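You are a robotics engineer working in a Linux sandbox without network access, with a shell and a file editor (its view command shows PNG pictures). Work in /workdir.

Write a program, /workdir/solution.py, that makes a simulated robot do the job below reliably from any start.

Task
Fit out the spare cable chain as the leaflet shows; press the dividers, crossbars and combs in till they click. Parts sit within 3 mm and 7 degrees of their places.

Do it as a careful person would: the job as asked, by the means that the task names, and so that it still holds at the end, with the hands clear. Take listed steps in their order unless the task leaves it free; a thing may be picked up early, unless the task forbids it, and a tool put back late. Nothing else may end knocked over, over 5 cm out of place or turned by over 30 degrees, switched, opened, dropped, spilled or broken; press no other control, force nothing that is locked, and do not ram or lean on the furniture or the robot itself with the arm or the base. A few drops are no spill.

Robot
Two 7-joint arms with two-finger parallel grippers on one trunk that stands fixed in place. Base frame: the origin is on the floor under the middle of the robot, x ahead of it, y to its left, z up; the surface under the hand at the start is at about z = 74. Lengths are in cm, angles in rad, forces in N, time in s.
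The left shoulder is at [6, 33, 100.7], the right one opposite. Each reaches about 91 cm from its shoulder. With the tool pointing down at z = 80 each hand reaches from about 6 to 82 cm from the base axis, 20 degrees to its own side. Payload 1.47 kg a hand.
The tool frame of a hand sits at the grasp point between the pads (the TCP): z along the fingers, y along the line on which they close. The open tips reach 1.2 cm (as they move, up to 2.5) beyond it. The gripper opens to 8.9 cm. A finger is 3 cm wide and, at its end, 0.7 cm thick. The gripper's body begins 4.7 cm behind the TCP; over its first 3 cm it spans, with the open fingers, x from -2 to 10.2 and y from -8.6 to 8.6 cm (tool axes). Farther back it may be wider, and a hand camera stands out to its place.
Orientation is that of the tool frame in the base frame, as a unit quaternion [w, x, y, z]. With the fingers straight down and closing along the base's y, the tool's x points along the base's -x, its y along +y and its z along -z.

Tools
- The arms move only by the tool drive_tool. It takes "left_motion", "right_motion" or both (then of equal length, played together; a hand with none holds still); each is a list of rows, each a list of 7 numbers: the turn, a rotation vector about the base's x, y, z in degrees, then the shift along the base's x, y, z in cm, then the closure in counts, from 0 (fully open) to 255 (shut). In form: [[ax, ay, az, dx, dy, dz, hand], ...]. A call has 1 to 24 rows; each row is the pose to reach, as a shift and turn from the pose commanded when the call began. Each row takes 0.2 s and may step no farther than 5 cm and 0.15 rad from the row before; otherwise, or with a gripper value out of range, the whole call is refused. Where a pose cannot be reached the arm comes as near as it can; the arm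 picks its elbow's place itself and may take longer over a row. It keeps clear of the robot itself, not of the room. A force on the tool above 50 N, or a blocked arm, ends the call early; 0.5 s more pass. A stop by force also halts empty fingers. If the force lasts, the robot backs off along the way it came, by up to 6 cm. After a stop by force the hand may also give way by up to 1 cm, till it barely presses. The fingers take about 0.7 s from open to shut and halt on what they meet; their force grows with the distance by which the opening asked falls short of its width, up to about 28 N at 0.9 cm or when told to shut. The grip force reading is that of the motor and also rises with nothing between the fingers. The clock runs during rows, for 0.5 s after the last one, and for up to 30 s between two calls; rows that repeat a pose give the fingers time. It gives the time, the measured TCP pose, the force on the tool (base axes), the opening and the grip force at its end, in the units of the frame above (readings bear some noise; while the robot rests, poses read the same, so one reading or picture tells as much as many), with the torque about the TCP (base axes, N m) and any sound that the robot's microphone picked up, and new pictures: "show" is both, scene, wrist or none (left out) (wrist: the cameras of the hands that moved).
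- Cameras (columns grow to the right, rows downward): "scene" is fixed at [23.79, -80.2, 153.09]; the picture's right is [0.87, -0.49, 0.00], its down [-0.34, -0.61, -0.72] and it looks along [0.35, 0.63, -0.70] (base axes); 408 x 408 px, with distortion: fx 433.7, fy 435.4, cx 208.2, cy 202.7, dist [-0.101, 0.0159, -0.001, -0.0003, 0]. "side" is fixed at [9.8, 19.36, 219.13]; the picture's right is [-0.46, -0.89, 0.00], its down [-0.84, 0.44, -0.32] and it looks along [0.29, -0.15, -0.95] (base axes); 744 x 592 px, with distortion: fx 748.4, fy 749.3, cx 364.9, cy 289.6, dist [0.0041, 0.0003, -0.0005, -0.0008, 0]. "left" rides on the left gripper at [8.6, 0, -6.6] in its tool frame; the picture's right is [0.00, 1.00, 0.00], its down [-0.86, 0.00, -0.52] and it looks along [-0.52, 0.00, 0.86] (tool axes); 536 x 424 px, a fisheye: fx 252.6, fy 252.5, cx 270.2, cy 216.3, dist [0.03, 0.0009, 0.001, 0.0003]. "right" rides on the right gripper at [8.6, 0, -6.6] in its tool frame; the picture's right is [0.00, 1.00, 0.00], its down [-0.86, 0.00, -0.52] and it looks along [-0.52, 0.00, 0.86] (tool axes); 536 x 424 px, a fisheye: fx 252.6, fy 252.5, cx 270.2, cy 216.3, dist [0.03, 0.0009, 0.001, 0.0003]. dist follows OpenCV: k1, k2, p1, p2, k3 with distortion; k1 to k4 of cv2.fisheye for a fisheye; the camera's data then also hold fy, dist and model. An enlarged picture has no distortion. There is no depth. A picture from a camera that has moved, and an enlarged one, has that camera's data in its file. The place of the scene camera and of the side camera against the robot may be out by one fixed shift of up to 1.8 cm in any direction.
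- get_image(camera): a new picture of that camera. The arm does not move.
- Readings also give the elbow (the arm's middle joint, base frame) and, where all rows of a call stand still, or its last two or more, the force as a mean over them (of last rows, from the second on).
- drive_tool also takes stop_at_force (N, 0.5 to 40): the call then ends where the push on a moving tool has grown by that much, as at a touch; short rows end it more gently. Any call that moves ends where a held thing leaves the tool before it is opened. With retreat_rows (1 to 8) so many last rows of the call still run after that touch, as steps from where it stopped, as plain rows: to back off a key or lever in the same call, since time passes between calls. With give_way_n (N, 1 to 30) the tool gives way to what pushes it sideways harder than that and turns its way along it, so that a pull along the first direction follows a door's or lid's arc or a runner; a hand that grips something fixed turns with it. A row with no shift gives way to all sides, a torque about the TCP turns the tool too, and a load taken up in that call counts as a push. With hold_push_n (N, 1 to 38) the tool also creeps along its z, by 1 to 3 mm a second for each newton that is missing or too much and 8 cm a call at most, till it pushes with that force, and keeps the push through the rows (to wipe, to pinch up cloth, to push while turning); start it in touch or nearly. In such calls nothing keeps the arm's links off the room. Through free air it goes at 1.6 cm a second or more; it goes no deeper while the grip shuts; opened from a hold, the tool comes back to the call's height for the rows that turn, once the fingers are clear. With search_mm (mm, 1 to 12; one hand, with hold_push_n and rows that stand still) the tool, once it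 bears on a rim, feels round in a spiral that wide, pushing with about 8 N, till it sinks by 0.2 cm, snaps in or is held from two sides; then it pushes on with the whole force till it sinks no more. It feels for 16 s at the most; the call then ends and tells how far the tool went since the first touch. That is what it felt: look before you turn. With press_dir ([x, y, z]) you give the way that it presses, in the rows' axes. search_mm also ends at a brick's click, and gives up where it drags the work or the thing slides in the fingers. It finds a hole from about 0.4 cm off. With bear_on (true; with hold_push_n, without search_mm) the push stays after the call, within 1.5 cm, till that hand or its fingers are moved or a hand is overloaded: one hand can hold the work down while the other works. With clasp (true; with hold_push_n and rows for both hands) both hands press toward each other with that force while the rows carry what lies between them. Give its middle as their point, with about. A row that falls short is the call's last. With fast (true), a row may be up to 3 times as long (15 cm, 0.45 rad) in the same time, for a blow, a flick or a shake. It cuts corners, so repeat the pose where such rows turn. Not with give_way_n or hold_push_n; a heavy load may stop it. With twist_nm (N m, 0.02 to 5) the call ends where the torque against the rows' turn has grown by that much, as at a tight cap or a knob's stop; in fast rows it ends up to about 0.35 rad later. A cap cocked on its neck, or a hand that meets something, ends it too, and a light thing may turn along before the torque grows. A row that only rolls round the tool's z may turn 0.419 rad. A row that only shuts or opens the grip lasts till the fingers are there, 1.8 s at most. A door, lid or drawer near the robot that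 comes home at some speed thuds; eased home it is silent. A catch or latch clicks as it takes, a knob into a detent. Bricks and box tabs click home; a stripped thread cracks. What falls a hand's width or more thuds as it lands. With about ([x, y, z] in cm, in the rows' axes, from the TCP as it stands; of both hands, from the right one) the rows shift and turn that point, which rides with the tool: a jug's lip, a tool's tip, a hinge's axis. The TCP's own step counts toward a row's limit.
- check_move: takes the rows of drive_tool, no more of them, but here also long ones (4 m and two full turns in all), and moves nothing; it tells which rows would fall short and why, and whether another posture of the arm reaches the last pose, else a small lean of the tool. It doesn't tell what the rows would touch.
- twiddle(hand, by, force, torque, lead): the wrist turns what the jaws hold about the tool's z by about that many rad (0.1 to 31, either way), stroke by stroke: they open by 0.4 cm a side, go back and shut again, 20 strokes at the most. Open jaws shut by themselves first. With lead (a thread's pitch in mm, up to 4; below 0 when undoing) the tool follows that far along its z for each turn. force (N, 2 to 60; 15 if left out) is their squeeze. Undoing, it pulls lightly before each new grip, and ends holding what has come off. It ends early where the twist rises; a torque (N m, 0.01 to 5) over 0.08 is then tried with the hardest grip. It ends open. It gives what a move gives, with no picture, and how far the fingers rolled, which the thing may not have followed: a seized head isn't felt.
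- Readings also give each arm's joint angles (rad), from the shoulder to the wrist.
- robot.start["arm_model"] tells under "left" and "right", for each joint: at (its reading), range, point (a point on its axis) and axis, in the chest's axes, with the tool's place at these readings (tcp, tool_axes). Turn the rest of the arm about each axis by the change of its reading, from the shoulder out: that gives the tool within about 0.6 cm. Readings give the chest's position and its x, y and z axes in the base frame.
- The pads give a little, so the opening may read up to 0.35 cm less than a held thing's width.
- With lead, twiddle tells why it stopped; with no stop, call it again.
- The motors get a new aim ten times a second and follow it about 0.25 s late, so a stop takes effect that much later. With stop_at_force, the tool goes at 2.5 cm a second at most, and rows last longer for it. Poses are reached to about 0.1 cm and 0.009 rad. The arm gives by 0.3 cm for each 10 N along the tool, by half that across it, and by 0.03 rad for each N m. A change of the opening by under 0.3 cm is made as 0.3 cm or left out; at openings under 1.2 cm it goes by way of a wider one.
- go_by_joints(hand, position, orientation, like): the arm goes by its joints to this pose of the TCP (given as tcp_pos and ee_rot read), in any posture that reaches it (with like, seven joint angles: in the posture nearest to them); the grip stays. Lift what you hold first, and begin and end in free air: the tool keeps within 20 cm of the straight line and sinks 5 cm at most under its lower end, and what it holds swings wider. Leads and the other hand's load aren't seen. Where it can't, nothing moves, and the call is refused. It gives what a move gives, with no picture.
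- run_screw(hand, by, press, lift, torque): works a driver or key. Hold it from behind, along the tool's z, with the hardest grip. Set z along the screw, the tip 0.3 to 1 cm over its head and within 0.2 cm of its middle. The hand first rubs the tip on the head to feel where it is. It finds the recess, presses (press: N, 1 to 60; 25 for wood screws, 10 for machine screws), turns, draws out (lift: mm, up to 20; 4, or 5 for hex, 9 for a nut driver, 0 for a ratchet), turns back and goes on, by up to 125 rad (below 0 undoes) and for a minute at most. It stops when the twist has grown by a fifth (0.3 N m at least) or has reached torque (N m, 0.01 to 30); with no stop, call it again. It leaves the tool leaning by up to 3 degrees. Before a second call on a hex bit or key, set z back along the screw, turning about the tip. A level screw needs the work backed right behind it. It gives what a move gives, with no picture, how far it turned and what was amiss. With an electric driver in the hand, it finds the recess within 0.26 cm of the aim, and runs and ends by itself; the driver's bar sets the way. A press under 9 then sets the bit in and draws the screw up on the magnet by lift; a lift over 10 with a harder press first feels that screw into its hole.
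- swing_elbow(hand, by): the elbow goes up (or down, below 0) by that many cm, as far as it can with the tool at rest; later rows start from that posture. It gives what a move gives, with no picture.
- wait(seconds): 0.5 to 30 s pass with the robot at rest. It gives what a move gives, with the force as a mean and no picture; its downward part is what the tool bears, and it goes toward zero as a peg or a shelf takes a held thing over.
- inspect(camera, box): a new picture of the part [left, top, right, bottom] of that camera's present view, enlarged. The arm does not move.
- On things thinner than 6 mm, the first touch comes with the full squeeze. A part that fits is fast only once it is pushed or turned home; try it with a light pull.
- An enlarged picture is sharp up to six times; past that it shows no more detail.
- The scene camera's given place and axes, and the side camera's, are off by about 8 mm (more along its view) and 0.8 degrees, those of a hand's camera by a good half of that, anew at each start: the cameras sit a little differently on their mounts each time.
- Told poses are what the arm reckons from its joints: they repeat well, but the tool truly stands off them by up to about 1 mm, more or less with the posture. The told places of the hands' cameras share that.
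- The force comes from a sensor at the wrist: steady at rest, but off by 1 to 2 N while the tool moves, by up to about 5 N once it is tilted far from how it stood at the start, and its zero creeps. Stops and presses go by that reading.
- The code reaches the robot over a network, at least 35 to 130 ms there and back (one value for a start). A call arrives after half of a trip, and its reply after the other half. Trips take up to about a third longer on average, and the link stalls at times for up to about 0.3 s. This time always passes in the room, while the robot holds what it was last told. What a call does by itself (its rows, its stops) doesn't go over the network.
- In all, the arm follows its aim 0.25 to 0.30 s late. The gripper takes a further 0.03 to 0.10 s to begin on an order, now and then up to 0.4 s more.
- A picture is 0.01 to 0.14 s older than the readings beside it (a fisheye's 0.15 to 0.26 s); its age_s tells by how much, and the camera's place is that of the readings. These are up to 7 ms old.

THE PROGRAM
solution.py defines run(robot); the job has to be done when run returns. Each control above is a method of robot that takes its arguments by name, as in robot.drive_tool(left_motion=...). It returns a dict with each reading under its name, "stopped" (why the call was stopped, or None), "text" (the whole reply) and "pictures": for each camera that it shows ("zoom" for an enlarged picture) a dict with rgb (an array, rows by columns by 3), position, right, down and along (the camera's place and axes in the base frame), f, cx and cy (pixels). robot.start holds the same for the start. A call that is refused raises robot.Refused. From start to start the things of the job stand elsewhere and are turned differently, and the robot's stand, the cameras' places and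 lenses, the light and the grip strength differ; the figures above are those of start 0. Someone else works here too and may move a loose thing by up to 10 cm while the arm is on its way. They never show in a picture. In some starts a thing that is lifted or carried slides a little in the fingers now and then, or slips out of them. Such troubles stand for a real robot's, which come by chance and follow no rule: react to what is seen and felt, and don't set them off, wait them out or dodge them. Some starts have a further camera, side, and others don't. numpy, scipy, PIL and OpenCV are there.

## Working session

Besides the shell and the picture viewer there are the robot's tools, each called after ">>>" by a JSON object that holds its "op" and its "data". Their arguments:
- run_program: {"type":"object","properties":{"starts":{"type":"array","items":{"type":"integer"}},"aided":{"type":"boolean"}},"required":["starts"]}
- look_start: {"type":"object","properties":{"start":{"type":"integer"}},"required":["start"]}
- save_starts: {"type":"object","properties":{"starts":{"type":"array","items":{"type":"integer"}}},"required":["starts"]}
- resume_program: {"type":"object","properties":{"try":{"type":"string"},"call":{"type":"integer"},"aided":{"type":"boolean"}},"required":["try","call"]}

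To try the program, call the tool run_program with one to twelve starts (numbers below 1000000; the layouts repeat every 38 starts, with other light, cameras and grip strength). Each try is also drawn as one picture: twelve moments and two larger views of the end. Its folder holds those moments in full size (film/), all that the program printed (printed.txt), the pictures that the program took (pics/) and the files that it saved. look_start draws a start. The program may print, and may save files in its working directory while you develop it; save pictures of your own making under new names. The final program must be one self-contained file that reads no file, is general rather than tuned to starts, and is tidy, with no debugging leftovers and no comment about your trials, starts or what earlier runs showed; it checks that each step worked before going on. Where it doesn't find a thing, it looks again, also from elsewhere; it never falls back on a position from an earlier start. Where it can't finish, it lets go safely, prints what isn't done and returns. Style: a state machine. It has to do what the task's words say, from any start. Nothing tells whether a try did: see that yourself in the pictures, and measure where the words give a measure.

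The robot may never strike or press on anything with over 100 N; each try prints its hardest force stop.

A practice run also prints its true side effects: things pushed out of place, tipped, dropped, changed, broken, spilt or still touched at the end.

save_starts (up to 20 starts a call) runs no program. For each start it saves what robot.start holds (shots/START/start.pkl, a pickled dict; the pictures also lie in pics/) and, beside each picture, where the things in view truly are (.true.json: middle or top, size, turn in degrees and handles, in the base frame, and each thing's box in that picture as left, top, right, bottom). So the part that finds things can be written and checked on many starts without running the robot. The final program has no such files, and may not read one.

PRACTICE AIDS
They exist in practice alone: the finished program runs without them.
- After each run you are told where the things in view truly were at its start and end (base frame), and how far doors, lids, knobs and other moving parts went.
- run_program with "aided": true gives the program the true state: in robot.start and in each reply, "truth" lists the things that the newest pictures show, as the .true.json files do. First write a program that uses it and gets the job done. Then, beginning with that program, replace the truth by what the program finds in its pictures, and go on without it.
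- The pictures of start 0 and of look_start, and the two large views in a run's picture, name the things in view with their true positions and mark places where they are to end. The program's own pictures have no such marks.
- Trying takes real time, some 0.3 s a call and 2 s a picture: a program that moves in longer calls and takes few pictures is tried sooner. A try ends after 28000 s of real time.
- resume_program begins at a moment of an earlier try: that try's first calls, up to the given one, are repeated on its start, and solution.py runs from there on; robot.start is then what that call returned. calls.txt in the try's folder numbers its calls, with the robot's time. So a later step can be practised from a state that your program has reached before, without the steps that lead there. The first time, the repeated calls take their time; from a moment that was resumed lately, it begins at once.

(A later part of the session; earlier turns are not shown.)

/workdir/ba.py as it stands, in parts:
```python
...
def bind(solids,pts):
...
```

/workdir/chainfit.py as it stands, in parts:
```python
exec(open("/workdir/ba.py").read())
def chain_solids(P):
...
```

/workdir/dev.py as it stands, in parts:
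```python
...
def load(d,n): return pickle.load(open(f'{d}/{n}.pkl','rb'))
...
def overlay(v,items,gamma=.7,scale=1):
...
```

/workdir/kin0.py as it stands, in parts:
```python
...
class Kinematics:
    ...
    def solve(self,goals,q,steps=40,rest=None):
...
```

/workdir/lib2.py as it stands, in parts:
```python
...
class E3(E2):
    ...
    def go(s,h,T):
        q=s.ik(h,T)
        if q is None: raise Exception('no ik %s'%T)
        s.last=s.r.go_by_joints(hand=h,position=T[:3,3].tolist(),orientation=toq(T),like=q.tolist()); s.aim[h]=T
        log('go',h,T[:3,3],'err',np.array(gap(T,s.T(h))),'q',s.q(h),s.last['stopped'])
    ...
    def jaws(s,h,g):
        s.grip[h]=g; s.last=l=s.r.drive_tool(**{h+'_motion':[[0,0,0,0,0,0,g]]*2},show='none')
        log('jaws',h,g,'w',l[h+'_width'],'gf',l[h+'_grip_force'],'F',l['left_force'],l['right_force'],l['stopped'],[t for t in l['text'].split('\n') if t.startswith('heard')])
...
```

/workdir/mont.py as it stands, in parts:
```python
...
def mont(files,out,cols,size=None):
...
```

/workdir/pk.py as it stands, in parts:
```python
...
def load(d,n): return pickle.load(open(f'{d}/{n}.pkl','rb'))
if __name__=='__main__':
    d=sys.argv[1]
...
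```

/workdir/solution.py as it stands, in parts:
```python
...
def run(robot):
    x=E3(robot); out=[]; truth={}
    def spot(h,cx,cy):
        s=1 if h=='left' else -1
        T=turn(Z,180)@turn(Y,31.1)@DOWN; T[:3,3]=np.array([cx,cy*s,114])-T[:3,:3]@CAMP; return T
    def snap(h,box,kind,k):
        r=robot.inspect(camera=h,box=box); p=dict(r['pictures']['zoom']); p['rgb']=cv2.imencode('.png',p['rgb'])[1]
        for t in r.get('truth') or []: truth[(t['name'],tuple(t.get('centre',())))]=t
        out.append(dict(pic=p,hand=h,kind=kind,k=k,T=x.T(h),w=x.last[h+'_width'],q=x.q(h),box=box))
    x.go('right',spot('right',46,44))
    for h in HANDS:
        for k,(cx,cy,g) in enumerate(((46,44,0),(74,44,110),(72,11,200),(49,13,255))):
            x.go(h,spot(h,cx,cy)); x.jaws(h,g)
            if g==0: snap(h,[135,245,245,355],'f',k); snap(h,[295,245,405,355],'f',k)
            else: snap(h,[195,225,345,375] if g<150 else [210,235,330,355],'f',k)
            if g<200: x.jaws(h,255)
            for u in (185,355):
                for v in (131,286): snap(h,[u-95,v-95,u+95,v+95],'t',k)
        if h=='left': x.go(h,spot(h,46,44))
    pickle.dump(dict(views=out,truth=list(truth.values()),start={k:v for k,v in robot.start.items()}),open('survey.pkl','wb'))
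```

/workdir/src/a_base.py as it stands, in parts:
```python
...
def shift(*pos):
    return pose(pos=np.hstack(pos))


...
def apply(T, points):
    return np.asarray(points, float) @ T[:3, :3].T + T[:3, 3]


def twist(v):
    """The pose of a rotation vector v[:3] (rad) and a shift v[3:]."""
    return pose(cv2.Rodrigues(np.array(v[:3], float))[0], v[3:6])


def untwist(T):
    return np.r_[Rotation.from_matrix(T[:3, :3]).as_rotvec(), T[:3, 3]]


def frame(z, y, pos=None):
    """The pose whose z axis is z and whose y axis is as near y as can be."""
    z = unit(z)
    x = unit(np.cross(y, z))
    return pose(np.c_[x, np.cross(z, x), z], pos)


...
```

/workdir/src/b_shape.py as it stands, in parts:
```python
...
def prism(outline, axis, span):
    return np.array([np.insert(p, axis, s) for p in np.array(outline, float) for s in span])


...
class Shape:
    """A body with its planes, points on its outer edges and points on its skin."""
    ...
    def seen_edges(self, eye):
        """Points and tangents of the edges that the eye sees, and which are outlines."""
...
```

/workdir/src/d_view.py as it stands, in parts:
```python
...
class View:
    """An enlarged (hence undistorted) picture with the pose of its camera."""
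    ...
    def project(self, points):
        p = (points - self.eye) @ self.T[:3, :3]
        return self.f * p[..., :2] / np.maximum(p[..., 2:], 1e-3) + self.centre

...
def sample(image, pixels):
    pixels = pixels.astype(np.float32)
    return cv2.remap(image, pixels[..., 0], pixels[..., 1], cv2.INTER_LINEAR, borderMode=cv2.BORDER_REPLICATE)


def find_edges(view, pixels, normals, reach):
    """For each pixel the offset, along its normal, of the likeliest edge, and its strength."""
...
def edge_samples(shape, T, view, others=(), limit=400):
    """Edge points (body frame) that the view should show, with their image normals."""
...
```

View /workdir/v/a.png

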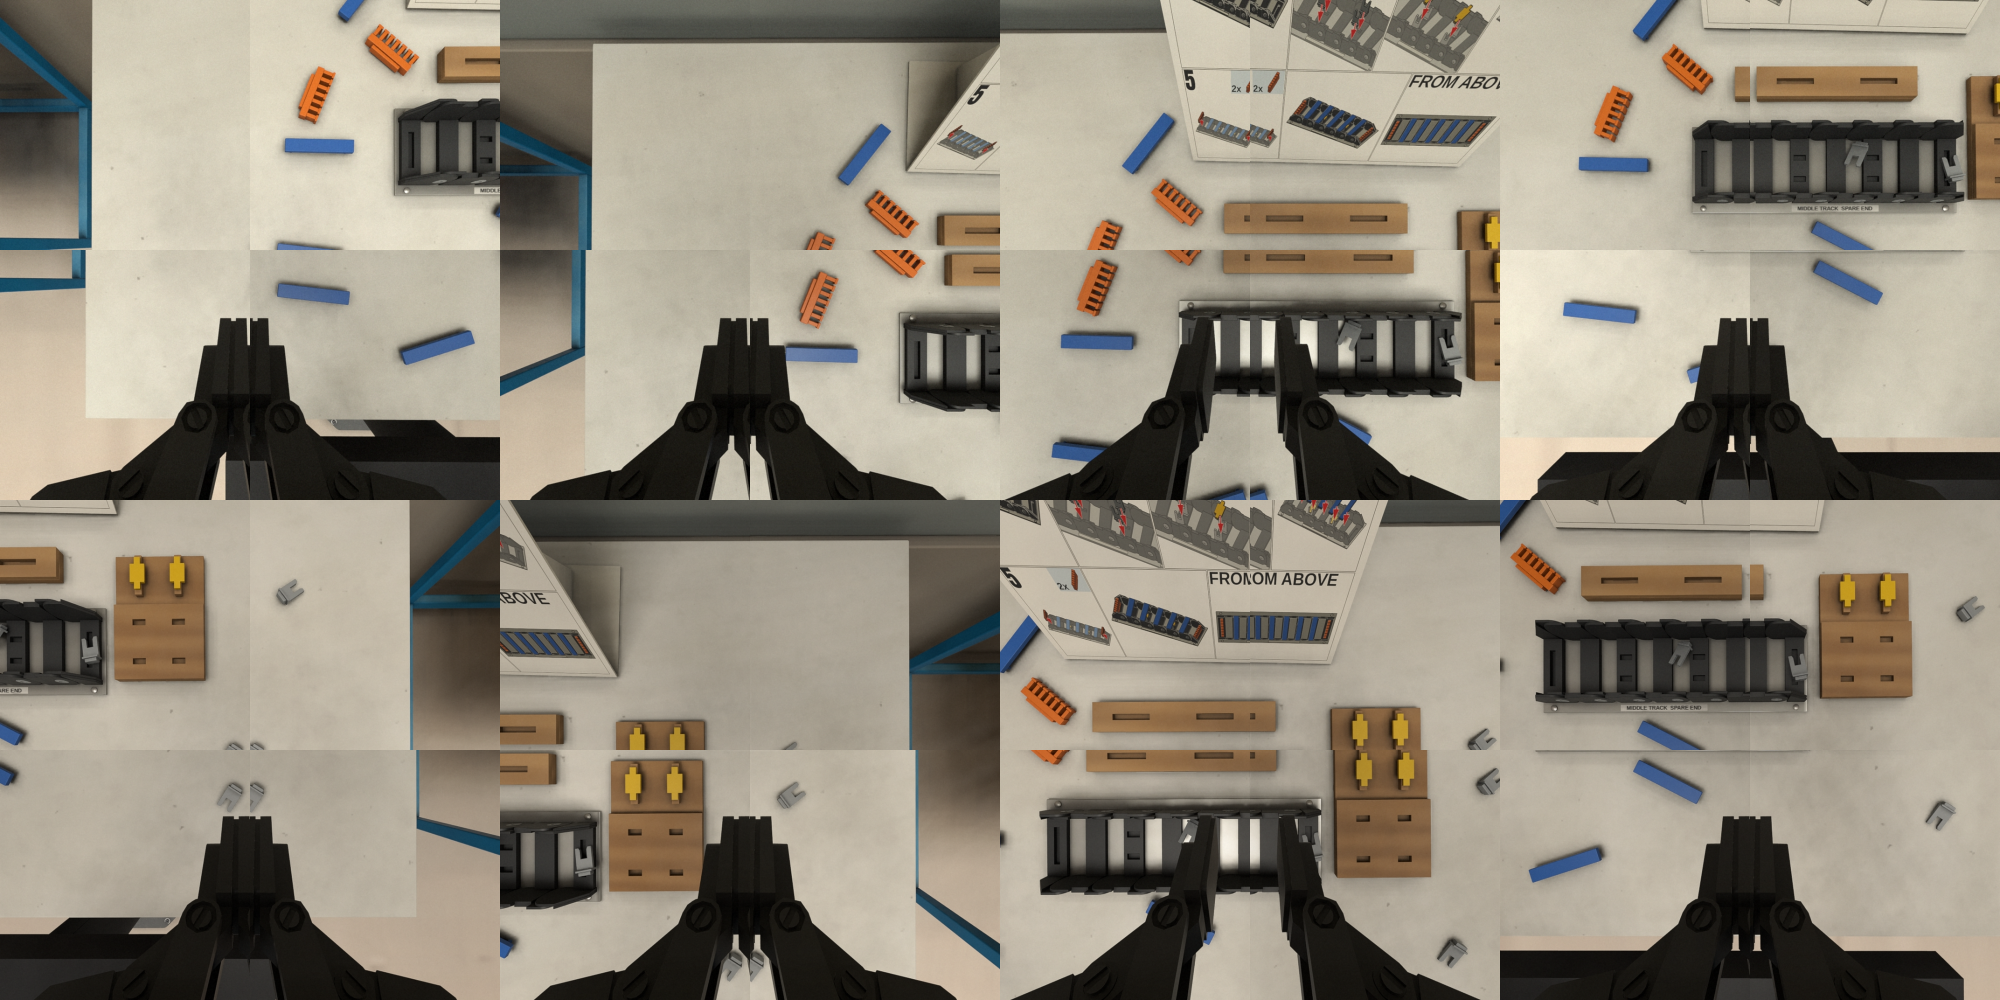

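View /workdir/v/b.png

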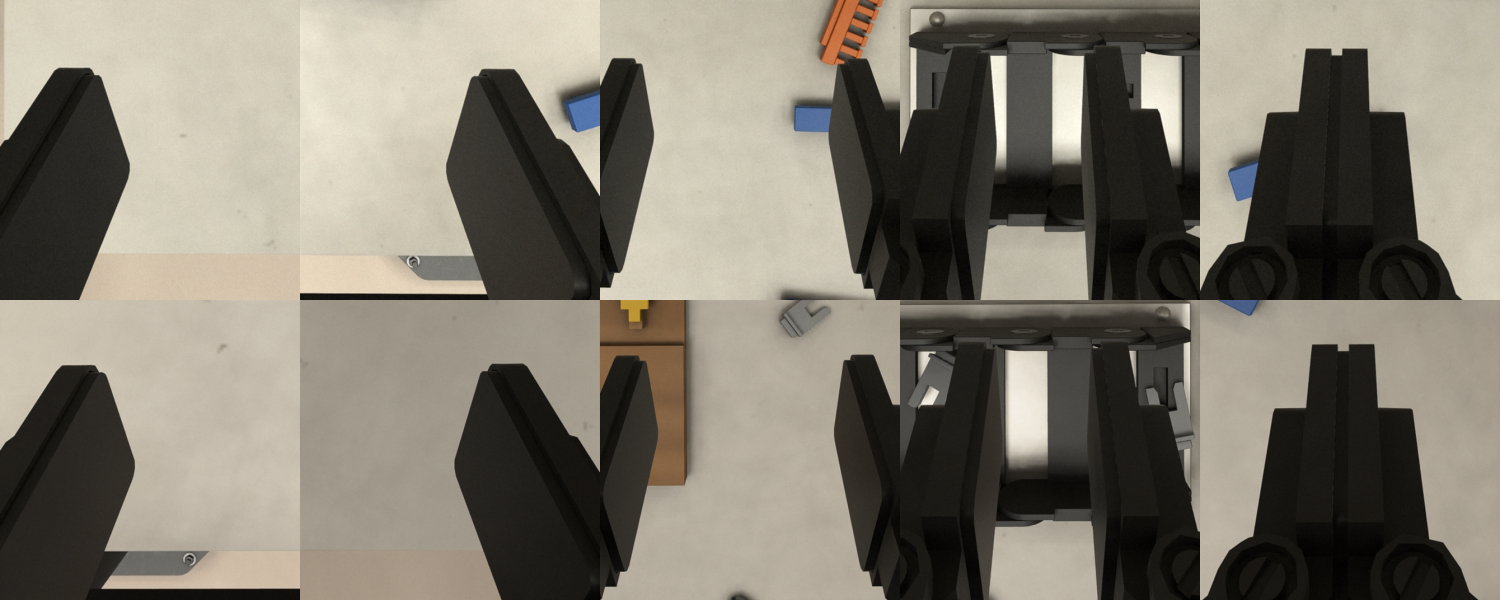

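```bash
cd /workdir && python3 - <<'EOF'
import glob,json
for s in range(38):
    seen={}
    for f in glob.glob(f'shots/{s}/pics/*.true.json'):
        j=json.load(open(f))
        for t in (j if isinstance(j,list) else j.get('things',j)): seen[(t['name'],tuple(t['centre']))]=t
    odd=[]
    for (n,c),t in sorted(seen.items()):
        if n=='chain divider' and (c[2]>74.5 or abs(t['tilt']-97)>2): odd.append('d%.1f/%d'%(c[2]-74,t['tilt']))
        if n=='tie comb' and (c[2]>74.7 or t['tilt']!=90): odd.append('C%.1f/%d'%(c[2]-74,t['tilt']))
        if n in('chain crossbar','tie comb') and c[0]>83: odd.append('far%d'%c[0])
    print(s,*odd,end=' | ')
EOF
python3 - <<'EOF'
s=open('/workdir/solution.py').read()
a=s.index("    x.go('right'"); b=s.index("    pickle.dump")
s=s[:a]+"""    x.go('right',spot('right',74,50))
    for h in HANDS:
        for k,(cx,cy) in enumerate(((74,50),(72,12),(45,12),(43,42))):
            x.go(h,spot(h,cx,cy))
            for g in ((255,180,90,0) if k==0 else (0,)):
                x.jaws(h,g)
                if k: continue
                if g==0: snap(h,[120,250,250,380],'f',k); snap(h,[290,250,420,380],'f',k)
                else: snap(h,[180,215,360,395] if g<150 else [200,240,340,380],'f',k)
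            for u in (185,355):
                for v in (131,286): snap(h,[u-95,v-95,u+95,v+95],'t',k)
"""+s[b:]
open('/workdir/solution.py','w').write(s); open('/workdir/collect.py','w').write(s)
EOF
```

```text
0 far88 d1.6/97 d1.7/82 | 1 d1.4/80 C1.8/90 | 2 d1.6/70 d1.0/112 C1.9/0 C1.8/90 | 3 far83 C1.8/90 | 4 far87 d1.5/74 d1.1/71 | 5 d1.6/97 C0.8/82 far84 | 6 | 7 d1.4/79 d1.0/115 d1.0/103 | 8 d1.5/104 C0.8/97 | 9 d1.6/93 C1.8/90 C0.8/88 | 10 d1.4/90 d0.6/90 d0.6/90 C0.9/96 | 11 d0.9/79 | 12 far86 d0.6/98 d0.6/90 d1.6/97 d1.0/115 C0.8/81 | 13 | 14 d0.6/92 C1.8/90 | 15 far84 d1.6/98 d1.6/97 | 16 d1.6/98 d1.0/94 | 17 d0.6/98 C0.8/82 far83 | 18 d1.6/97 d0.6/90 C1.8/90 | 19 d1.6/95 d1.4/90 d1.3/82 C1.8/90 | 20 far87 d1.6/98 d1.5/64 d0.6/90 C1.8/90 | 21 d0.7/97 C1.8/90 | 22 far88 d1.2/67 d1.7/90 | 23 d1.4/97 C1.6/74 | 24 far85 d1.3/111 d1.6/90 far87 | 25 C1.6/116 | 26 | 27 d1.5/66 C1.8/90 | 28 d0.8/100 d0.8/100 C1.8/90 | 29 far91 d0.7/98 d1.6/97 C0.8/90 C0.9/94 | 30 C1.8/90 | 31 far91 d1.5/103 | 32 far84 d1.6/97 | 33 d1.2/69 d1.6/97 C1.8/90 far85 | 34 d1.5/74 d0.6/91 far89 | 35 C1.8/90 | 36 far84 d1.6/93 d1.6/97 far85 | 37 d1.6/97 C1.8/90 | 
```

>>> {"op": "run_program", "data": {"starts": [2,4,7,10,12,19,20,23,24,25,29,33], "aided": true}}

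```text
start 2: the program ran to its end; ended at 42 s after 65 calls; force stops 0; side effects: none; picture: runs/012_start2/film.png
truly, at the start (base frame, cm): chain shelf middle [67.3, -14.4, 76.1], turned -76.0 degrees; chain shelf middle [68.9, -20.8, 76.1], turned -76.0 degrees; chain divider middle [81.3, -25.6, 74.4], turned 67.0 degrees; chain divider middle [80.0, -7.3, 74.4], turned 10.0 degrees; chain divider middle [70.1, -26.4, 75.0], turned 22.0 degrees; chain divider middle [58.3, 1.5, 75.6], turned -169.0 degrees; chain crossbar middle [53.4, 43.5, 74.7], turned 99.0 degrees; chain crossbar middle [58.0, 57.3, 74.7], turned 7.0 degrees; chain crossbar middle [38.5, 26.1, 74.7], turned 111.0 degrees; chain crossbar middle [66.2, 55.3, 74.7], turned -30.0 degrees; chain crossbar middle [76.5, 47.8, 74.7], turned 174.0 degrees; tie comb middle [37.5, 23.6, 75.9], turned 112.0 degrees; tie comb middle [62.5, 19.1, 75.8], turned -46.0 degrees; comb holder middle [76.0, 15.0, 74.8], turned -90.0 degrees
truly, at the end (base frame, cm): chain shelf middle [67.3, -14.4, 76.1], turned -76.0 degrees; chain shelf middle [68.9, -20.8, 76.1], turned -76.0 degrees; chain divider middle [81.3, -25.6, 74.4], turned 67.0 degrees; chain divider middle [80.0, -7.3, 74.4], turned 10.0 degrees; chain divider middle [70.1, -26.4, 75.0], turned 22.0 degrees; chain divider middle [58.3, 1.5, 75.6], turned -169.0 degrees; chain crossbar middle [53.4, 43.5, 74.7], turned 99.0 degrees; chain crossbar middle [58.0, 57.3, 74.7], turned 7.0 degrees; chain crossbar middle [38.5, 26.1, 74.7], turned 111.0 degrees; chain crossbar middle [66.2, 55.3, 74.7], turned -30.0 degrees; chain crossbar middle [76.5, 47.8, 74.7], turned 174.0 degrees; tie comb middle [37.5,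 23.6, 75.9], turned 112.0 degrees; tie comb middle [62.5, 19.1, 75.8], turned -46.0 degrees; divider holder middle [61.5, -19.2, 74.9], turned -76.0 degrees

start 4: the program ran to its end; ended at 43 s after 65 calls; force stops 0; side effects: none; picture: runs/012_start4/film.png
truly, at the start (base frame, cm): chain shelf middle [63.3, -23.4, 76.1], turned -92.0 degrees; chain shelf middle [63.1, -30.0, 76.1], turned -92.0 degrees; chain divider middle [67.2, -34.9, 75.1], turned -84.0 degrees; chain divider middle [56.2, -37.4, 74.4], turned -74.0 degrees; chain divider middle [72.8, -25.8, 74.4], turned 127.0 degrees; chain divider middle [62.9, -19.3, 75.5], turned -38.0 degrees; chain crossbar middle [37.6, 34.9, 74.7], turned 102.0 degrees; chain crossbar middle [39.1, 20.6, 74.7], turned -67.0 degrees; chain crossbar middle [87.4, 30.6, 74.7], turned -19.0 degrees; chain crossbar middle [69.9, 31.2, 74.7], turned -145.0 degrees; chain crossbar middle [69.6, 44.0, 74.7], turned 13.0 degrees; tie comb middle [54.1, 37.7, 74.6], turned 4.0 degrees; tie comb middle [42.8, 5.5, 74.6], turned -62.0 degrees; divider holder middle [56.4, -26.5, 74.9], turned -92.0 degrees
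truly, at the end (base frame, cm): chain shelf middle [63.3, -23.4, 76.1], turned -92.0 degrees; chain shelf middle [63.1, -30.0, 76.1], turned -92.0 degrees; chain divider middle [67.2, -34.9, 75.1], turned -84.0 degrees; chain divider middle [56.2, -37.4, 74.4], turned -74.0 degrees; chain divider middle [72.8, -25.8, 74.4], turned 127.0 degrees; chain divider middle [62.9, -19.3, 75.5], turned -38.0 degrees; chain crossbar middle [37.6, 34.9, 74.7], turned 102.0 degrees; chain crossbar middle [39.1, 20.6, 74.7], turned -67.0 degrees; chain crossbar middle [87.4, 30.6, 74.7], turned -19.0 degrees; chain crossbar middle [69.9, 31.2, 74.7], turned -145.0 degrees; chain crossbar middle [69.6, 44.0, 74.7], turned 13.0 degrees; tie comb middle [54.1, 37.7, 74.6], turned 4.0 degrees; tie comb middle [42.8, 5.5, 74.6], turned -62.0 degrees; divider holder middle [56.4, -26.5, 74.9], turned -92.0 degrees

start 7: the program ran to its end; ended at 46 s after 65 calls; force stops 0; side effects: none; picture: runs/012_start7/film.png
truly, at the start (base frame, cm): chain shelf middle [71.1, -13.2, 76.1], turned -88.0 degrees; chain shelf middle [71.3, -19.8, 76.1], turned -88.0 degrees; chain divider middle [53.1, -19.1, 75.4], turned 156.0 degrees; chain divider middle [76.7, -12.1, 75.0], turned 66.0 degrees; chain divider middle [32.8, -17.9, 74.4], turned -137.0 degrees; chain divider middle [69.3, -8.0, 75.0], turned 165.0 degrees; chain crossbar middle [37.3, 40.2, 74.7], turned 152.0 degrees; chain crossbar middle [42.9, 25.8, 74.7], turned -58.0 degrees; chain crossbar middle [78.6, 43.8, 74.7], turned -6.0 degrees; chain crossbar middle [61.1, 57.9, 74.7], turned -126.0 degrees; chain crossbar middle [71.5, 39.5, 74.7], turned -158.0 degrees; tie comb middle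 [47.9, 52.5, 74.6], turned 48.0 degrees; tie comb middle [40.4, 10.4, 74.6], turned -15.0 degrees; divider holder middle [64.4, -16.7, 74.9], turned -88.0 degrees; comb holder middle [71.0, 15.0, 74.8], turned -90.0 degrees
truly, at the end (base frame, cm): chain shelf middle [71.1, -13.2, 76.1], turned -88.0 degrees; chain shelf middle [71.3, -19.8, 76.1], turned -88.0 degrees; chain divider middle [53.1, -19.1, 75.4], turned 156.0 degrees; chain divider middle [76.7, -12.1, 75.0], turned 66.0 degrees; chain divider middle [32.8, -17.9, 74.4], turned -137.0 degrees; chain divider middle [69.3, -8.0, 75.0], turned 165.0 degrees; chain crossbar middle [37.3, 40.2, 74.7], turned 152.0 degrees; chain crossbar middle [42.9, 25.8, 74.7], turned -58.0 degrees; chain crossbar middle [78.6, 43.8, 74.7], turned -6.0 degrees; chain crossbar middle [61.1, 57.9, 74.7], turned -126.0 degrees; chain crossbar middle [71.5, 39.5, 74.7], turned -158.0 degrees; tie comb middle [47.9, 52.5, 74.6], turned 48.0 degrees; tie comb middle [40.4, 10.4, 74.6], turned -15.0 degrees

start 10: the program ran to its end; ended at 42 s after 65 calls; force stops 0; side effects: none; picture: runs/012_start10/film.png
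truly, at the start (base frame, cm): chain shelf middle [62.1, -30.4, 76.1], turned -96.0 degrees; chain shelf middle [61.5, -37.0, 76.1], turned -96.0 degrees; chain divider middle [59.3, 0.9, 75.4], turned -19.0 degrees; chain divider middle [64.6, -9.0, 74.6], turned -88.0 degrees; chain divider middle [64.8, -16.4, 74.6], turned -106.0 degrees; chain divider middle [51.1, -46.5, 74.4], turned 170.0 degrees; chain crossbar middle [32.0, 31.8, 74.7], turned -125.0 degrees; chain crossbar middle [53.3, 34.7, 74.7], turned -28.0 degrees; chain crossbar middle [61.7, 35.5, 74.7], turned 4.0 degrees; chain crossbar middle [53.6, 23.0, 74.7], turned 102.0 degrees; chain crossbar middle [72.9, 24.9, 74.7], turned 140.0 degrees; tie comb middle [73.4, -16.5, 74.6], turned -88.0 degrees; tie comb middle [65.5, 6.9, 74.9], turned 0.0 degrees; divider holder middle [55.1, -33.0, 74.9], turned -96.0 degrees
truly, at the end (base frame, cm): chain shelf middle [62.1, -30.4, 76.1], turned -96.0 degrees; chain shelf middle [61.5, -37.0, 76.1], turned -96.0 degrees; chain divider middle [59.3, 0.9, 75.4], turned -19.0 degrees; chain divider middle [64.6, -9.0, 74.6], turned -88.0 degrees; chain divider middle [64.8, -16.4, 74.6], turned -106.0 degrees; chain divider middle [51.1, -46.5, 74.4], turned 170.0 degrees; chain crossbar middle [32.0, 31.8, 74.7], turned -125.0 degrees; chain crossbar middle [53.3, 34.7, 74.7], turned -28.0 degrees; chain crossbar middle [61.7, 35.5, 74.7], turned 4.0 degrees; chain crossbar middle [53.6, 23.0, 74.7], turned 102.0 degrees; chain crossbar middle [72.9, 24.9, 74.7], turned 140.0 degrees; tie comb middle [73.4, -16.5, 74.6], turned -88.0 degrees; tie comb middle [65.5, 6.9, 74.9], turned 0.0 degrees; divider holder middle [55.1, -33.0, 74.9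], turned -96.0 degrees

start 12: the program ran to its end; ended at 39 s after 65 calls; force stops 0; side effects: none; picture: runs/012_start12/film.png
truly, at the start (base frame, cm): chain shelf middle [64.7, -25.9, 76.1], turned -88.0 degrees; chain shelf middle [64.9, -32.5, 76.1], turned -88.0 degrees; chain divider middle [53.1, -3.0, 74.6], turned 148.0 degrees; chain divider middle [52.7, -16.7, 74.6], turned -98.0 degrees; chain divider middle [62.0, -37.3, 75.0], turned 0.0 degrees; chain divider middle [61.8, -14.1, 75.6], turned 90.0 degrees; chain crossbar middle [47.0, 17.7, 74.7], turned 37.0 degrees; chain crossbar middle [55.6, 45.2, 74.7], turned -125.0 degrees; chain crossbar middle [74.7, 47.0, 74.7], turned -174.0 degrees; chain crossbar middle [86.2, 33.8, 74.7], turned 103.0 degrees; chain crossbar middle [61.0, 32.4, 74.7], turned -108.0 degrees; tie comb middle [73.8, -21.7, 74.6], turned -160.0 degrees; tie comb middle [71.1, 18.5, 74.8], turned -13.0 degrees; divider holder middle [58.0, -29.4, 74.9], turned -88.0 degrees
truly, at the end (base frame, cm): chain shelf middle [64.7, -25.9, 76.1], turned -88.0 degrees; chain shelf middle [64.9, -32.5, 76.1], turned -88.0 degrees; chain divider middle [53.1, -3.0, 74.6], turned 148.0 degrees; chain divider middle [52.7, -16.7, 74.6], turned -98.0 degrees; chain divider middle [62.0, -37.3, 75.0], turned 0.0 degrees; chain divider middle [61.8, -14.1, 75.6], turned 90.0 degrees; chain crossbar middle [47.0, 17.7, 74.7], turned 37.0 degrees; chain crossbar middle [55.6, 45.2, 74.7], turned -125.0 degrees; chain crossbar middle [74.7, 47.0, 74.7], turned -174.0 degrees; chain crossbar middle [86.2, 33.8, 74.7], turned 103.0 degrees; chain crossbar middle [61.0, 32.4, 74.7], turned -108.0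 degrees; tie comb middle [73.8, -21.7, 74.6], turned -160.0 degrees; tie comb middle [71.1, 18.5, 74.8], turned -13.0 degrees; divider holder middle [58.0, -29.4, 74.9], turned -88.0 degrees

start 19: the program ran to its end; ended at 40 s after 65 calls; force stops 0; side effects: none; picture: runs/012_start19/film.png
truly, at the start (base frame, cm): chain shelf middle [73.4, -38.6, 76.1], turned -83.0 degrees; chain shelf middle [74.1, -45.1, 76.1], turned -83.0 degrees; chain divider middle [53.6, -29.4, 75.6], turned 144.0 degrees; chain divider middle [53.6, -16.9, 75.4], turned 167.0 degrees; chain divider middle [43.1, -13.5, 74.4], turned 57.0 degrees; chain divider middle [64.3, -51.6, 75.3], turned 117.0 degrees; chain crossbar middle [52.7, 24.9, 74.7], turned 23.0 degrees; chain crossbar middle [59.3, 35.0, 74.7], turned 6.0 degrees; chain crossbar middle [36.3, 14.3, 74.7], turned 2.0 degrees; chain crossbar middle [62.2, 17.6, 74.7], turned -24.0 degrees; chain crossbar middle [75.9, 21.2, 74.7], turned -5.0 degrees; tie comb middle [75.3, 6.4, 74.6], turned -177.0 degrees; tie comb middle [58.3, -24.1, 75.8], turned -168.0 degrees; divider holder middle [67.0, -42.6, 74.9], turned -83.0 degrees
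truly, at the end (base frame, cm): chain shelf middle [73.4, -38.6, 76.1], turned -83.0 degrees; chain shelf middle [74.1, -45.1, 76.1], turned -83.0 degrees; chain divider middle [53.6, -29.4, 75.6], turned 144.0 degrees; chain divider middle [53.6, -16.9, 75.4], turned 167.0 degrees; chain divider middle [43.1, -13.5, 74.4], turned 57.0 degrees; chain divider middle [64.3, -51.6, 75.3], turned 117.0 degrees; chain crossbar middle [52.7, 24.9, 74.7], turned 23.0 degrees; chain crossbar middle [59.3, 35.0, 74.7], turned 6.0 degrees; chain crossbar middle [36.3, 14.3, 74.7], turned 2.0 degrees; chain crossbar middle [62.2, 17.6, 74.7], turned -24.0 degrees; chain crossbar middle [75.9, 21.2, 74.7], turned -5.0 degrees; tie comb middle [75.3, 6.4, 74.6], turned -177.0 degrees; tie comb middle [58.3, -24.1, 75.8], turned -168.0 degrees; divider holder middle [67.0, -42.6, 74.9], turned -83.0 degrees

start 20: the program ran to its end; ended at 42 s after 65 calls; force stops 0; side effects: none; picture: runs/012_start20/film.png
truly, at the start (base frame, cm): chain shelf middle [76.8, -36.2, 76.1], turned -89.0 degrees; chain shelf middle [76.9, -42.8, 76.1], turned -89.0 degrees; chain divider middle [71.0, -23.5, 74.6], turned -112.0 degrees; chain divider middle [49.6, -6.4, 74.4], turned 151.0 degrees; chain divider middle [64.0, -31.1, 75.5], turned -38.0 degrees; chain divider middle [63.3, -21.3, 75.6], turned -144.0 degrees; chain crossbar middle [53.9, 30.6, 74.7], turned 16.0 degrees; chain crossbar middle [45.8, 3.3, 74.7], turned 134.0 degrees; chain crossbar middle [72.9, 19.0, 74.7], turned -166.0 degrees; chain crossbar middle [87.5, 25.9, 74.7], turned 20.0 degrees; chain crossbar middle [73.8, 32.9, 74.7], turned 58.0 degrees; tie comb middle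 [79.1, -25.0, 74.6], turned -32.0 degrees; tie comb middle [63.0, 9.2, 75.8], turned -20.0 degrees
truly, at the end (base frame, cm): chain shelf middle [76.8, -36.2, 76.1], turned -89.0 degrees; chain shelf middle [76.9, -42.8, 76.1], turned -89.0 degrees; chain divider middle [71.0, -23.5, 74.6], turned -112.0 degrees; chain divider middle [49.6, -6.4, 74.4], turned 151.0 degrees; chain divider middle [64.0, -31.1, 75.5], turned -38.0 degrees; chain divider middle [63.3, -21.3, 75.6], turned -144.0 degrees; chain crossbar middle [53.9, 30.6, 74.7], turned 16.0 degrees; chain crossbar middle [45.8, 3.3, 74.7], turned 134.0 degrees; chain crossbar middle [72.9, 19.0, 74.7], turned -166.0 degrees; chain crossbar middle [87.5, 25.9, 74.7], turned 20.0 degrees; chain crossbar middle [73.8, 32.9, 74.7], turned 58.0 degrees; tie comb middle [79.1, -25.0, 74.6], turned -32.0 degrees; tie comb middle [63.0, 9.2, 75.8], turned -20.0 degrees; divider holder middle [70.0, -39.5, 74.9], turned -89.0 degrees

start 23: the program ran to its end; ended at 43 s after 65 calls; force stops 0; side effects: none; picture: runs/012_start23/film.png
truly, at the start (base frame, cm): chain shelf middle [66.8, -24.2, 76.1], turned -90.0 degrees; chain shelf middle [66.8, -30.8, 76.1], turned -90.0 degrees; chain divider middle [41.1, -0.6, 74.4], turned 16.0 degrees; chain divider middle [71.8, -41.6, 74.4], turned 99.0 degrees; chain divider middle [56.2, 0.7, 75.4], turned 82.0 degrees; chain divider middle [76.0, -7.4, 74.4], turned -65.0 degrees; chain crossbar middle [35.1, 22.4, 74.7], turned 74.0 degrees; chain crossbar middle [65.9, 33.1, 74.7], turned -108.0 degrees; chain crossbar middle [54.1, 45.6, 74.7], turned -49.0 degrees; chain crossbar middle [65.2, 19.8, 74.7], turned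 -4.0 degrees; chain crossbar middle [39.2, 40.6, 74.7], turned 12.0 degrees; tie comb middle [72.7, -14.3, 74.6], turned 62.0 degrees; tie comb middle [67.6, 20.7, 75.6], turned -4.0 degrees; divider holder middle [60.0, -27.5, 74.9], turned -90.0 degrees; comb holder middle [71.0, 5.0, 74.8], turned -90.0 degrees
truly, at the end (base frame, cm): chain shelf middle [66.8, -24.2, 76.1], turned -90.0 degrees; chain shelf middle [66.8, -30.8, 76.1], turned -90.0 degrees; chain divider middle [41.1, -0.6, 74.4], turned 16.0 degrees; chain divider middle [71.8, -41.6, 74.4], turned 99.0 degrees; chain divider middle [56.2, 0.7, 75.4], turned 82.0 degrees; chain divider middle [76.0, -7.4, 74.4], turned -65.0 degrees; chain crossbar middle [35.1, 22.4, 74.7], turned 74.0 degrees; chain crossbar middle [65.9, 33.1, 74.7], turned -108.0 degrees; chain crossbar middle [54.1, 45.6, 74.7], turned -49.0 degrees; chain crossbar middle [65.2, 19.8, 74.7], turned -4.0 degrees; chain crossbar middle [39.2, 40.6, 74.7], turned 12.0 degrees; tie comb middle [72.7, -14.3, 74.6], turned 62.0 degrees; tie comb middle [67.6, 20.7, 75.6], turned -4.0 degrees; divider holder middle [60.0, -27.5, 74.9], turned -90.0 degrees

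start 24: the program ran to its end; ended at 41 s after 65 calls; force stops 0; side effects: none; picture: runs/012_start24/film.png
truly, at the start (base frame, cm): chain shelf middle [61.1, -24.4, 76.1], turned -102.0 degrees; chain shelf middle [59.7, -30.8, 76.1], turned -102.0 degrees; chain divider middle [60.6, -3.0, 75.6], turned -162.0 degrees; chain divider middle [48.2, -0.5, 74.4], turned -121.0 degrees; chain divider middle [58.2, -6.7, 75.3], turned 179.0 degrees; chain divider middle [70.3, -15.3, 74.4], turned -150.0 degrees; chain crossbar middle [85.7, 42.8, 74.7], turned 17.0 degrees; chain crossbar middle [34.6, 38.5, 74.7], turned -36.0 degrees; chain crossbar middle [48.7, 36.0, 74.7], turned -81.0 degrees; chain crossbar middle [73.2, 32.4, 74.7], turned 25.0 degrees; chain crossbar middle [76.5, 47.4, 74.7], turned -2.0 degrees; tie comb middle [40.6, 12.8, 74.6], turned -140.0 degrees; tie comb middle [87.8, -25.7, 74.6], turned 154.0 degrees; divider holder middle [53.8, -26.2, 74.9], turned -102.0 degrees
truly, at the end (base frame, cm): chain shelf middle [61.1, -24.4, 76.1], turned -102.0 degrees; chain shelf middle [59.7, -30.8, 76.1], turned -102.0 degrees; chain divider middle [60.6, -3.0, 75.6], turned -162.0 degrees; chain divider middle [48.2, -0.5, 74.4], turned -121.0 degrees; chain divider middle [58.2, -6.7, 75.3], turned 179.0 degrees; chain divider middle [70.3, -15.3, 74.4], turned -150.0 degrees; chain crossbar middle [85.7, 42.8, 74.7], turned 17.0 degrees; chain crossbar middle [34.6, 38.5, 74.7], turned -36.0 degrees; chain crossbar middle [48.7, 36.0, 74.7], turned -81.0 degrees; chain crossbar middle [73.2, 32.4, 74.7], turned 25.0 degrees; chain crossbar middle [76.5, 47.4, 74.7], turned -2.0 degrees; tie comb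 middle [40.6, 12.8, 74.6], turned -140.0 degrees; tie comb middle [87.8, -25.7, 74.6], turned 154.0 degrees; divider holder middle [53.8, -26.2, 74.9], turned -102.0 degrees

start 25: the program ran to its end; ended at 45 s after 65 calls; force stops 0; side effects: none; picture: runs/012_start25/film.png
truly, at the start (base frame, cm): chain shelf middle [74.2, -37.7, 76.1], turned -98.0 degrees; chain shelf middle [73.2, -44.2, 76.1], turned -98.0 degrees; chain divider middle [47.7, -10.0, 74.4], turned 102.0 degrees; chain divider middle [36.4, -37.1, 74.4], turned 9.0 degrees; chain divider middle [40.5, -10.1, 74.4], turned -179.0 degrees; chain divider middle [46.6, -20.5, 74.4], turned -154.0 degrees; chain crossbar middle [55.9, 30.7, 74.7], turned 4.0 degrees; chain crossbar middle [48.9, -2.7, 74.7], turned -23.0 degrees; chain crossbar middle [37.5, 4.7, 74.7], turned -160.0 degrees; chain crossbar middle [45.7, 23.6, 74.7], turned -65.0 degrees; chain crossbar middle [67.4, 35.7, 74.7], turned 89.0 degrees; tie comb middle [69.7, 23.8, 74.6], turned 144.0 degrees; tie comb middle [61.9, -25.8, 75.6], turned -90.0 degrees; divider holder middle [67.0, -40.0, 74.9], turned -98.0 degrees; comb holder middle [76.0, -5.0, 74.8], turned -90.0 degrees
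truly, at the end (base frame, cm): chain shelf middle [74.2, -37.7, 76.1], turned -98.0 degrees; chain shelf middle [73.2, -44.2, 76.1], turned -98.0 degrees; chain divider middle [47.7, -10.0, 74.4], turned 102.0 degrees; chain divider middle [36.4, -37.1, 74.4], turned 9.0 degrees; chain divider middle [40.5, -10.1, 74.4], turned -179.0 degrees; chain divider middle [46.6, -20.5, 74.4], turned -154.0 degrees; chain crossbar middle [55.9, 30.7, 74.7], turned 4.0 degrees; chain crossbar middle [48.9, -2.7, 74.7], turned -23.0 degrees; chain crossbar middle [37.5, 4.7, 74.7], turned -160.0 degrees; chain crossbar middle [45.7, 23.6, 74.7], turned -65.0 degrees; chain crossbar middle [67.4, 35.7, 74.7], turned 89.0 degrees; tie comb middle [69.7, 23.8, 74.6], turned 144.0 degrees; tie comb middle [61.9, -25.8, 75.6], turned -90.0 degrees; divider holder middle [67.0, -40.0, 74.9], turned -98.0 degrees

start 29: the program ran to its end; ended at 39 s after 65 calls; force stops 0; side effects: none; picture: runs/012_start29/film.png
truly, at the start (base frame, cm): chain shelf middle [64.8, -16.0, 76.1], turned -90.0 degrees; chain shelf middle [64.7, -22.6, 76.1], turned -90.0 degrees; chain divider middle [53.4, -5.3, 75.6], turned 9.0 degrees; chain divider middle [34.1, -3.2, 74.4], turned -37.0 degrees; chain divider middle [47.6, 7.1, 74.7], turned -34.0 degrees; chain divider middle [75.3, -13.5, 74.4], turned -30.0 degrees; chain crossbar middle [64.8, 47.6, 74.7], turned -149.0 degrees; chain crossbar middle [74.4, 34.4, 74.7], turned -77.0 degrees; chain crossbar middle [91.8, 39.9, 74.7], turned 90.0 degrees; chain crossbar middle [42.2, 34.4, 74.7], turned -146.0 degrees; chain crossbar middle [51.7, 39.0, 74.7], turned -157.0 degrees; tie comb middle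 [45.3, -2.0, 74.8], turned 168.0 degrees; tie comb middle [65.8, 24.5, 74.9], turned 0.0 degrees; divider holder middle [58.0, -19.3, 74.9], turned -90.0 degrees; comb holder middle [71.0, 10.0, 74.8], turned -90.0 degrees
truly, at the end (base frame, cm): chain shelf middle [64.8, -16.0, 76.1], turned -90.0 degrees; chain shelf middle [64.7, -22.6, 76.1], turned -90.0 degrees; chain divider middle [53.4, -5.3, 75.6], turned 9.0 degrees; chain divider middle [34.1, -3.2, 74.4], turned -37.0 degrees; chain divider middle [47.6, 7.1, 74.7], turned -34.0 degrees; chain divider middle [75.3, -13.5, 74.4], turned -30.0 degrees; chain crossbar middle [64.8, 47.6, 74.7], turned -149.0 degrees; chain crossbar middle [74.4, 34.4, 74.7], turned -77.0 degrees; chain crossbar middle [91.8, 39.9, 74.7], turned 90.0 degrees; chain crossbar middle [42.2, 34.4, 74.7], turned -146.0 degrees; chain crossbar middle [51.7, 39.0, 74.7], turned -157.0 degrees; tie comb middle [45.3, -2.0, 74.8], turned 168.0 degrees; tie comb middle [65.8, 24.5, 74.9], turned 0.0 degrees; divider holder middle [58.0, -19.3, 74.9], turned -90.0 degrees

start 33: the program ran to its end; ended at 42 s after 65 calls; force stops 0; side effects: none; picture: runs/012_start33/film.png
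truly, at the start (base frame, cm): chain shelf middle [69.9, -22.9, 76.1], turned -82.0 degrees; chain shelf middle [70.9, -29.4, 76.1], turned -82.0 degrees; chain divider middle [80.7, -24.3, 74.4], turned -65.0 degrees; chain divider middle [64.0, -0.7, 75.6], turned -47.0 degrees; chain divider middle [74.5, -37.9, 74.4], turned 154.0 degrees; chain divider middle [51.8, -33.0, 75.2], turned 67.0 degrees; chain crossbar middle [44.8, 10.0, 74.7], turned -119.0 degrees; chain crossbar middle [46.9, 29.3, 74.7], turned 18.0 degrees; chain crossbar middle [59.8, 37.0, 74.7], turned 0.0 degrees; chain crossbar middle [66.4, 37.0, 74.7], turned -26.0 degrees; chain crossbar middle [75.3, 37.4, 74.7], turned 14.0 degrees; tie comb middle [85.0, 36.2, 74.6], turned 175.0 degrees; tie comb middle [63.8, 10.3, 75.8], turned 14.0 degrees; divider holder middle [63.7, -27.2, 74.9], turned -82.0 degrees; comb holder middle [76.0, 5.0, 74.8], turned -90.0 degrees
truly, at the end (base frame, cm): chain shelf middle [69.9, -22.9, 76.1], turned -82.0 degrees; chain shelf middle [70.9, -29.4, 76.1], turned -82.0 degrees; chain divider middle [80.7, -24.3, 74.4], turned -65.0 degrees; chain divider middle [64.0, -0.7, 75.6], turned -47.0 degrees; chain divider middle [74.5, -37.9, 74.4], turned 154.0 degrees; chain divider middle [51.8, -33.0, 75.2], turned 67.0 degrees; chain crossbar middle [44.8, 10.0, 74.7], turned -119.0 degrees; chain crossbar middle [46.9, 29.3, 74.7], turned 18.0 degrees; chain crossbar middle [59.8, 37.0, 74.7], turned 0.0 degrees; chain crossbar middle [66.4, 37.0, 74.7], turned -26.0 degrees; chain crossbar middle [75.3, 37.4, 74.7], turned 14.0 degrees; tie comb middle [85.0, 36.2, 74.6], turned 175.0 degrees; tie comb middle [63.8, 10.3, 75.8], turned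 14.0 degrees; divider holder middle [63.7, -27.2, 74.9], turned -82.0 degrees
```

```bash
cd /workdir && cat > t.py <<'EOF'
exec(open('/workdir/ba.py').read())
def rounded(hw,z1,z0,r,back,n=5):
    a=np.linspace(0,np.pi/2,n)
    pts=[(hw-r+r*np.sin(t),z1-r+r*np.cos(t)) for t in a]
    pts+=[(hw-r+r*np.cos(t),z0+r-r*np.sin(t)) for t in a] if back else [(hw,z0)]
    return pts+[(-x,z) for x,z in pts[::-1]]
def fingers(p,w):
    zt=np.sqrt(30.25-(w/2-.8985)**2)-2.984; S=[]
    for s in(-1,1):
        y=lambda a,b:(s*(w/2+a+p['y0']),s*(w/2+b+p['y0']))
        S.append(prism(rounded(p['pw'],zt-p['pz'],zt-p['pl'],p['pr'],True),1,y(0,p['pt'])))
        S.append(prism(rounded(p['w'],zt,zt-p['l'],p['r'],False),1,y(p['pt'],p['t'])))
        S.append(box(2*p['rw'],y(p['t'],p['rt']),(zt-p['l'],zt-p['rz'])))
    return S
P=dict(y0=0,pw=1.5,pz=.1,pl=3.9,pr=.35,pt=.2,w=1.6,l=4.,r=.45,t=.7,rw=.9,rt=1.35,rz=1.0)
M0=frame([-.517,0,.856],[-.856,0,-.517],[8.6,0,-6.6])
def getv(s):
    S=pickle.load(open(f'runs/012_start{s}/survey.pkl','rb'))
    for v in S['views']: v['pic']['rgb']=cv2.imdecode(v['pic']['rgb'],1)
    return S
def fingerviews(S,h):
    V=[]
    for d in S['views']:
        if d['kind']=='f' and d['hand']==h:
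            v=View(d['pic']); v.told=M0; v.T=M0; v.w=d['w']; V.append(v)
    return V
def coarse(V,P):
    g=np.stack(np.meshgrid(*[np.arange(-1.2,1.21,.1)]*3),-1).reshape(-1,3); tot=0
    for v in V:
        sh=Shape(fingers(P,v.w),.3,skin=9); p,t,ac,o=sh.seen_edges(v.eye); k=o&(p[:,2]>-1.0); p,ac=p[k],ac[k]
        gr=v.rgb.mean(2); dark=cv2.GaussianBlur((gr<np.percentile(gr,85)*.45).astype(np.float32),(0,0),4)
        tot=tot+(sample(dark,v.project(p-.1*ac+g[:,None]))-sample(dark,v.project(p+.1*ac+g[:,None]))).sum(1)
    return g[tot.argmax()]
if __name__=='__main__':
    sets=[]
    for s in (2,4,7,10):
        S=getv(s)
        for h in HANDS:
            V=fingerviews(S,h); T=shift(coarse(V,P)); sets.append([V,T]); print(s,h,T[:3,3],[v.w for v in V])
    free=list(P)
    for reach in (.15,.1,.06,.04,.03,.02,.02):
        data=[]
        for i,(V,T) in enumerate(sets):
            for v in V:
                sol=fingers(P,v.w); sh=Shape(sol,.08,skin=9); pts,nr,ol=edge_samples(sh,T,v,(),300)
                px=v.project(apply(T,pts)); w=max(2,reach*v.f/11); off,st=find_edges(v,px,nr,w)
                k=st>.5; data.append((i,v,bind(sol,pts[k]),nr[k],(px+nr*off[:,None])[k],w))
        def res(x):
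            Q={k:P[k]+x[j] for j,k in enumerate(free)}; Ts=[T@twist(y) for (V,T),y in zip(sets,x[len(free):].reshape(-1,6))]; r=[]; c={}
            for i,v,(I,t,e),nr,tg,w in data:
                K=c.setdefault(v.w,None)
                if K is None: K=c[v.w]=np.vstack(fingers(Q,v.w))
                m=((tg-v.project(apply(Ts[i],K[I[:,0]]*(1-t[:,None])+K[I[:,1]]*t[:,None])))*nr).sum(1)/(.3*w); r.append(m/np.sqrt(1+m*m))
            return np.concatenate(r+[x[:len(free)]/.05])
        x=np.zeros(len(free)+6*len(sets))
        for it in range(2):
            r0=res(x); J=np.array([(res(x+1e-5*e)-r0)/1e-5 for e in np.eye(len(x))]).T; x=x-np.linalg.solve(J.T@J+1e-3*np.eye(len(x)),J.T@r0)
        P={k:P[k]+x[j] for j,k in enumerate(free)}
        for st,y in zip(sets,x[len(free):].reshape(-1,6)): st[1]=st[1]@twist(y)
    print({k:round(float(v),3) for k,v in P.items()},np.median(np.abs(r0))*.3*2)
    for V,T in sets: print(np.degrees(untwist(T)[:3]),T[:3,3])
    V,T=sets[1]; mont([overlay(v,[(Shape(fingers(P,v.w),.03,skin=9),T)],.5) for v in V],'v/a.png',3)
EOF
cp t.py fing.py; time python3 t.py
```

```text
2 left [-0.4 -0.2 -0.2] [0.0, 2.6, 5.8, 8.88, 8.88]
2 right [-0.2 -0.1  0. ] [0.0, 2.6, 5.8, 8.88, 8.88]
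4 left [-0.6 -0.3  0.6] [0.0, 2.59, 5.79, 8.9, 8.9]
4 right [ 0.   0.2 -0.4] [0.0, 2.59, 5.79, 8.9, 8.9]
7 left [ 0.2 -0.1  0.6] [0.0, 2.6, 5.8, 8.89, 8.89]
7 right [-0.6 -0.3  0.9] [0.0, 2.6, 5.8, 8.89, 8.89]
10 left [ 0.5  0.2 -0.4] [0.0, 2.58, 5.81, 8.87, 8.87]
10 right [-0.6  0.2  0.8] [0.0, 2.58, 5.81, 8.87, 8.87]
{'y0': 0.006, 'pw': 1.467, 'pz': 0.123, 'pl': 3.859, 'pr': 0.29, 'pt': 0.199, 'w': 1.592, 'l': 3.988, 'r': 0.38, 't': 0.695, 'rw': 0.783, 'rt': 1.395, 'rz': 0.969} 0.20429653631496605
[ 0.219 -0.34  -0.547] [-0.342 -0.156 -0.156]
[-0.123 -1.047 -0.393] [-0.183 -0.095  0.014]
[ 0.237 -0.267  0.343] [-0.56  -0.313  0.597]
[ 0.237  0.282 -0.143] [ 0.032  0.174 -0.394]
[ 0.029 -0.152  0.081] [ 0.151 -0.106  0.642]
[-0.04  -0.352 -0.095] [-0.559 -0.27   0.982]
[-0.333 -0.107 -0.288] [ 0.477  0.145 -0.35 ]
[-0.087  0.355 -0.017] [-0.581  0.15   0.832]
real	0m28.428s
user	0m28.865s
sys	0m0.766s
```

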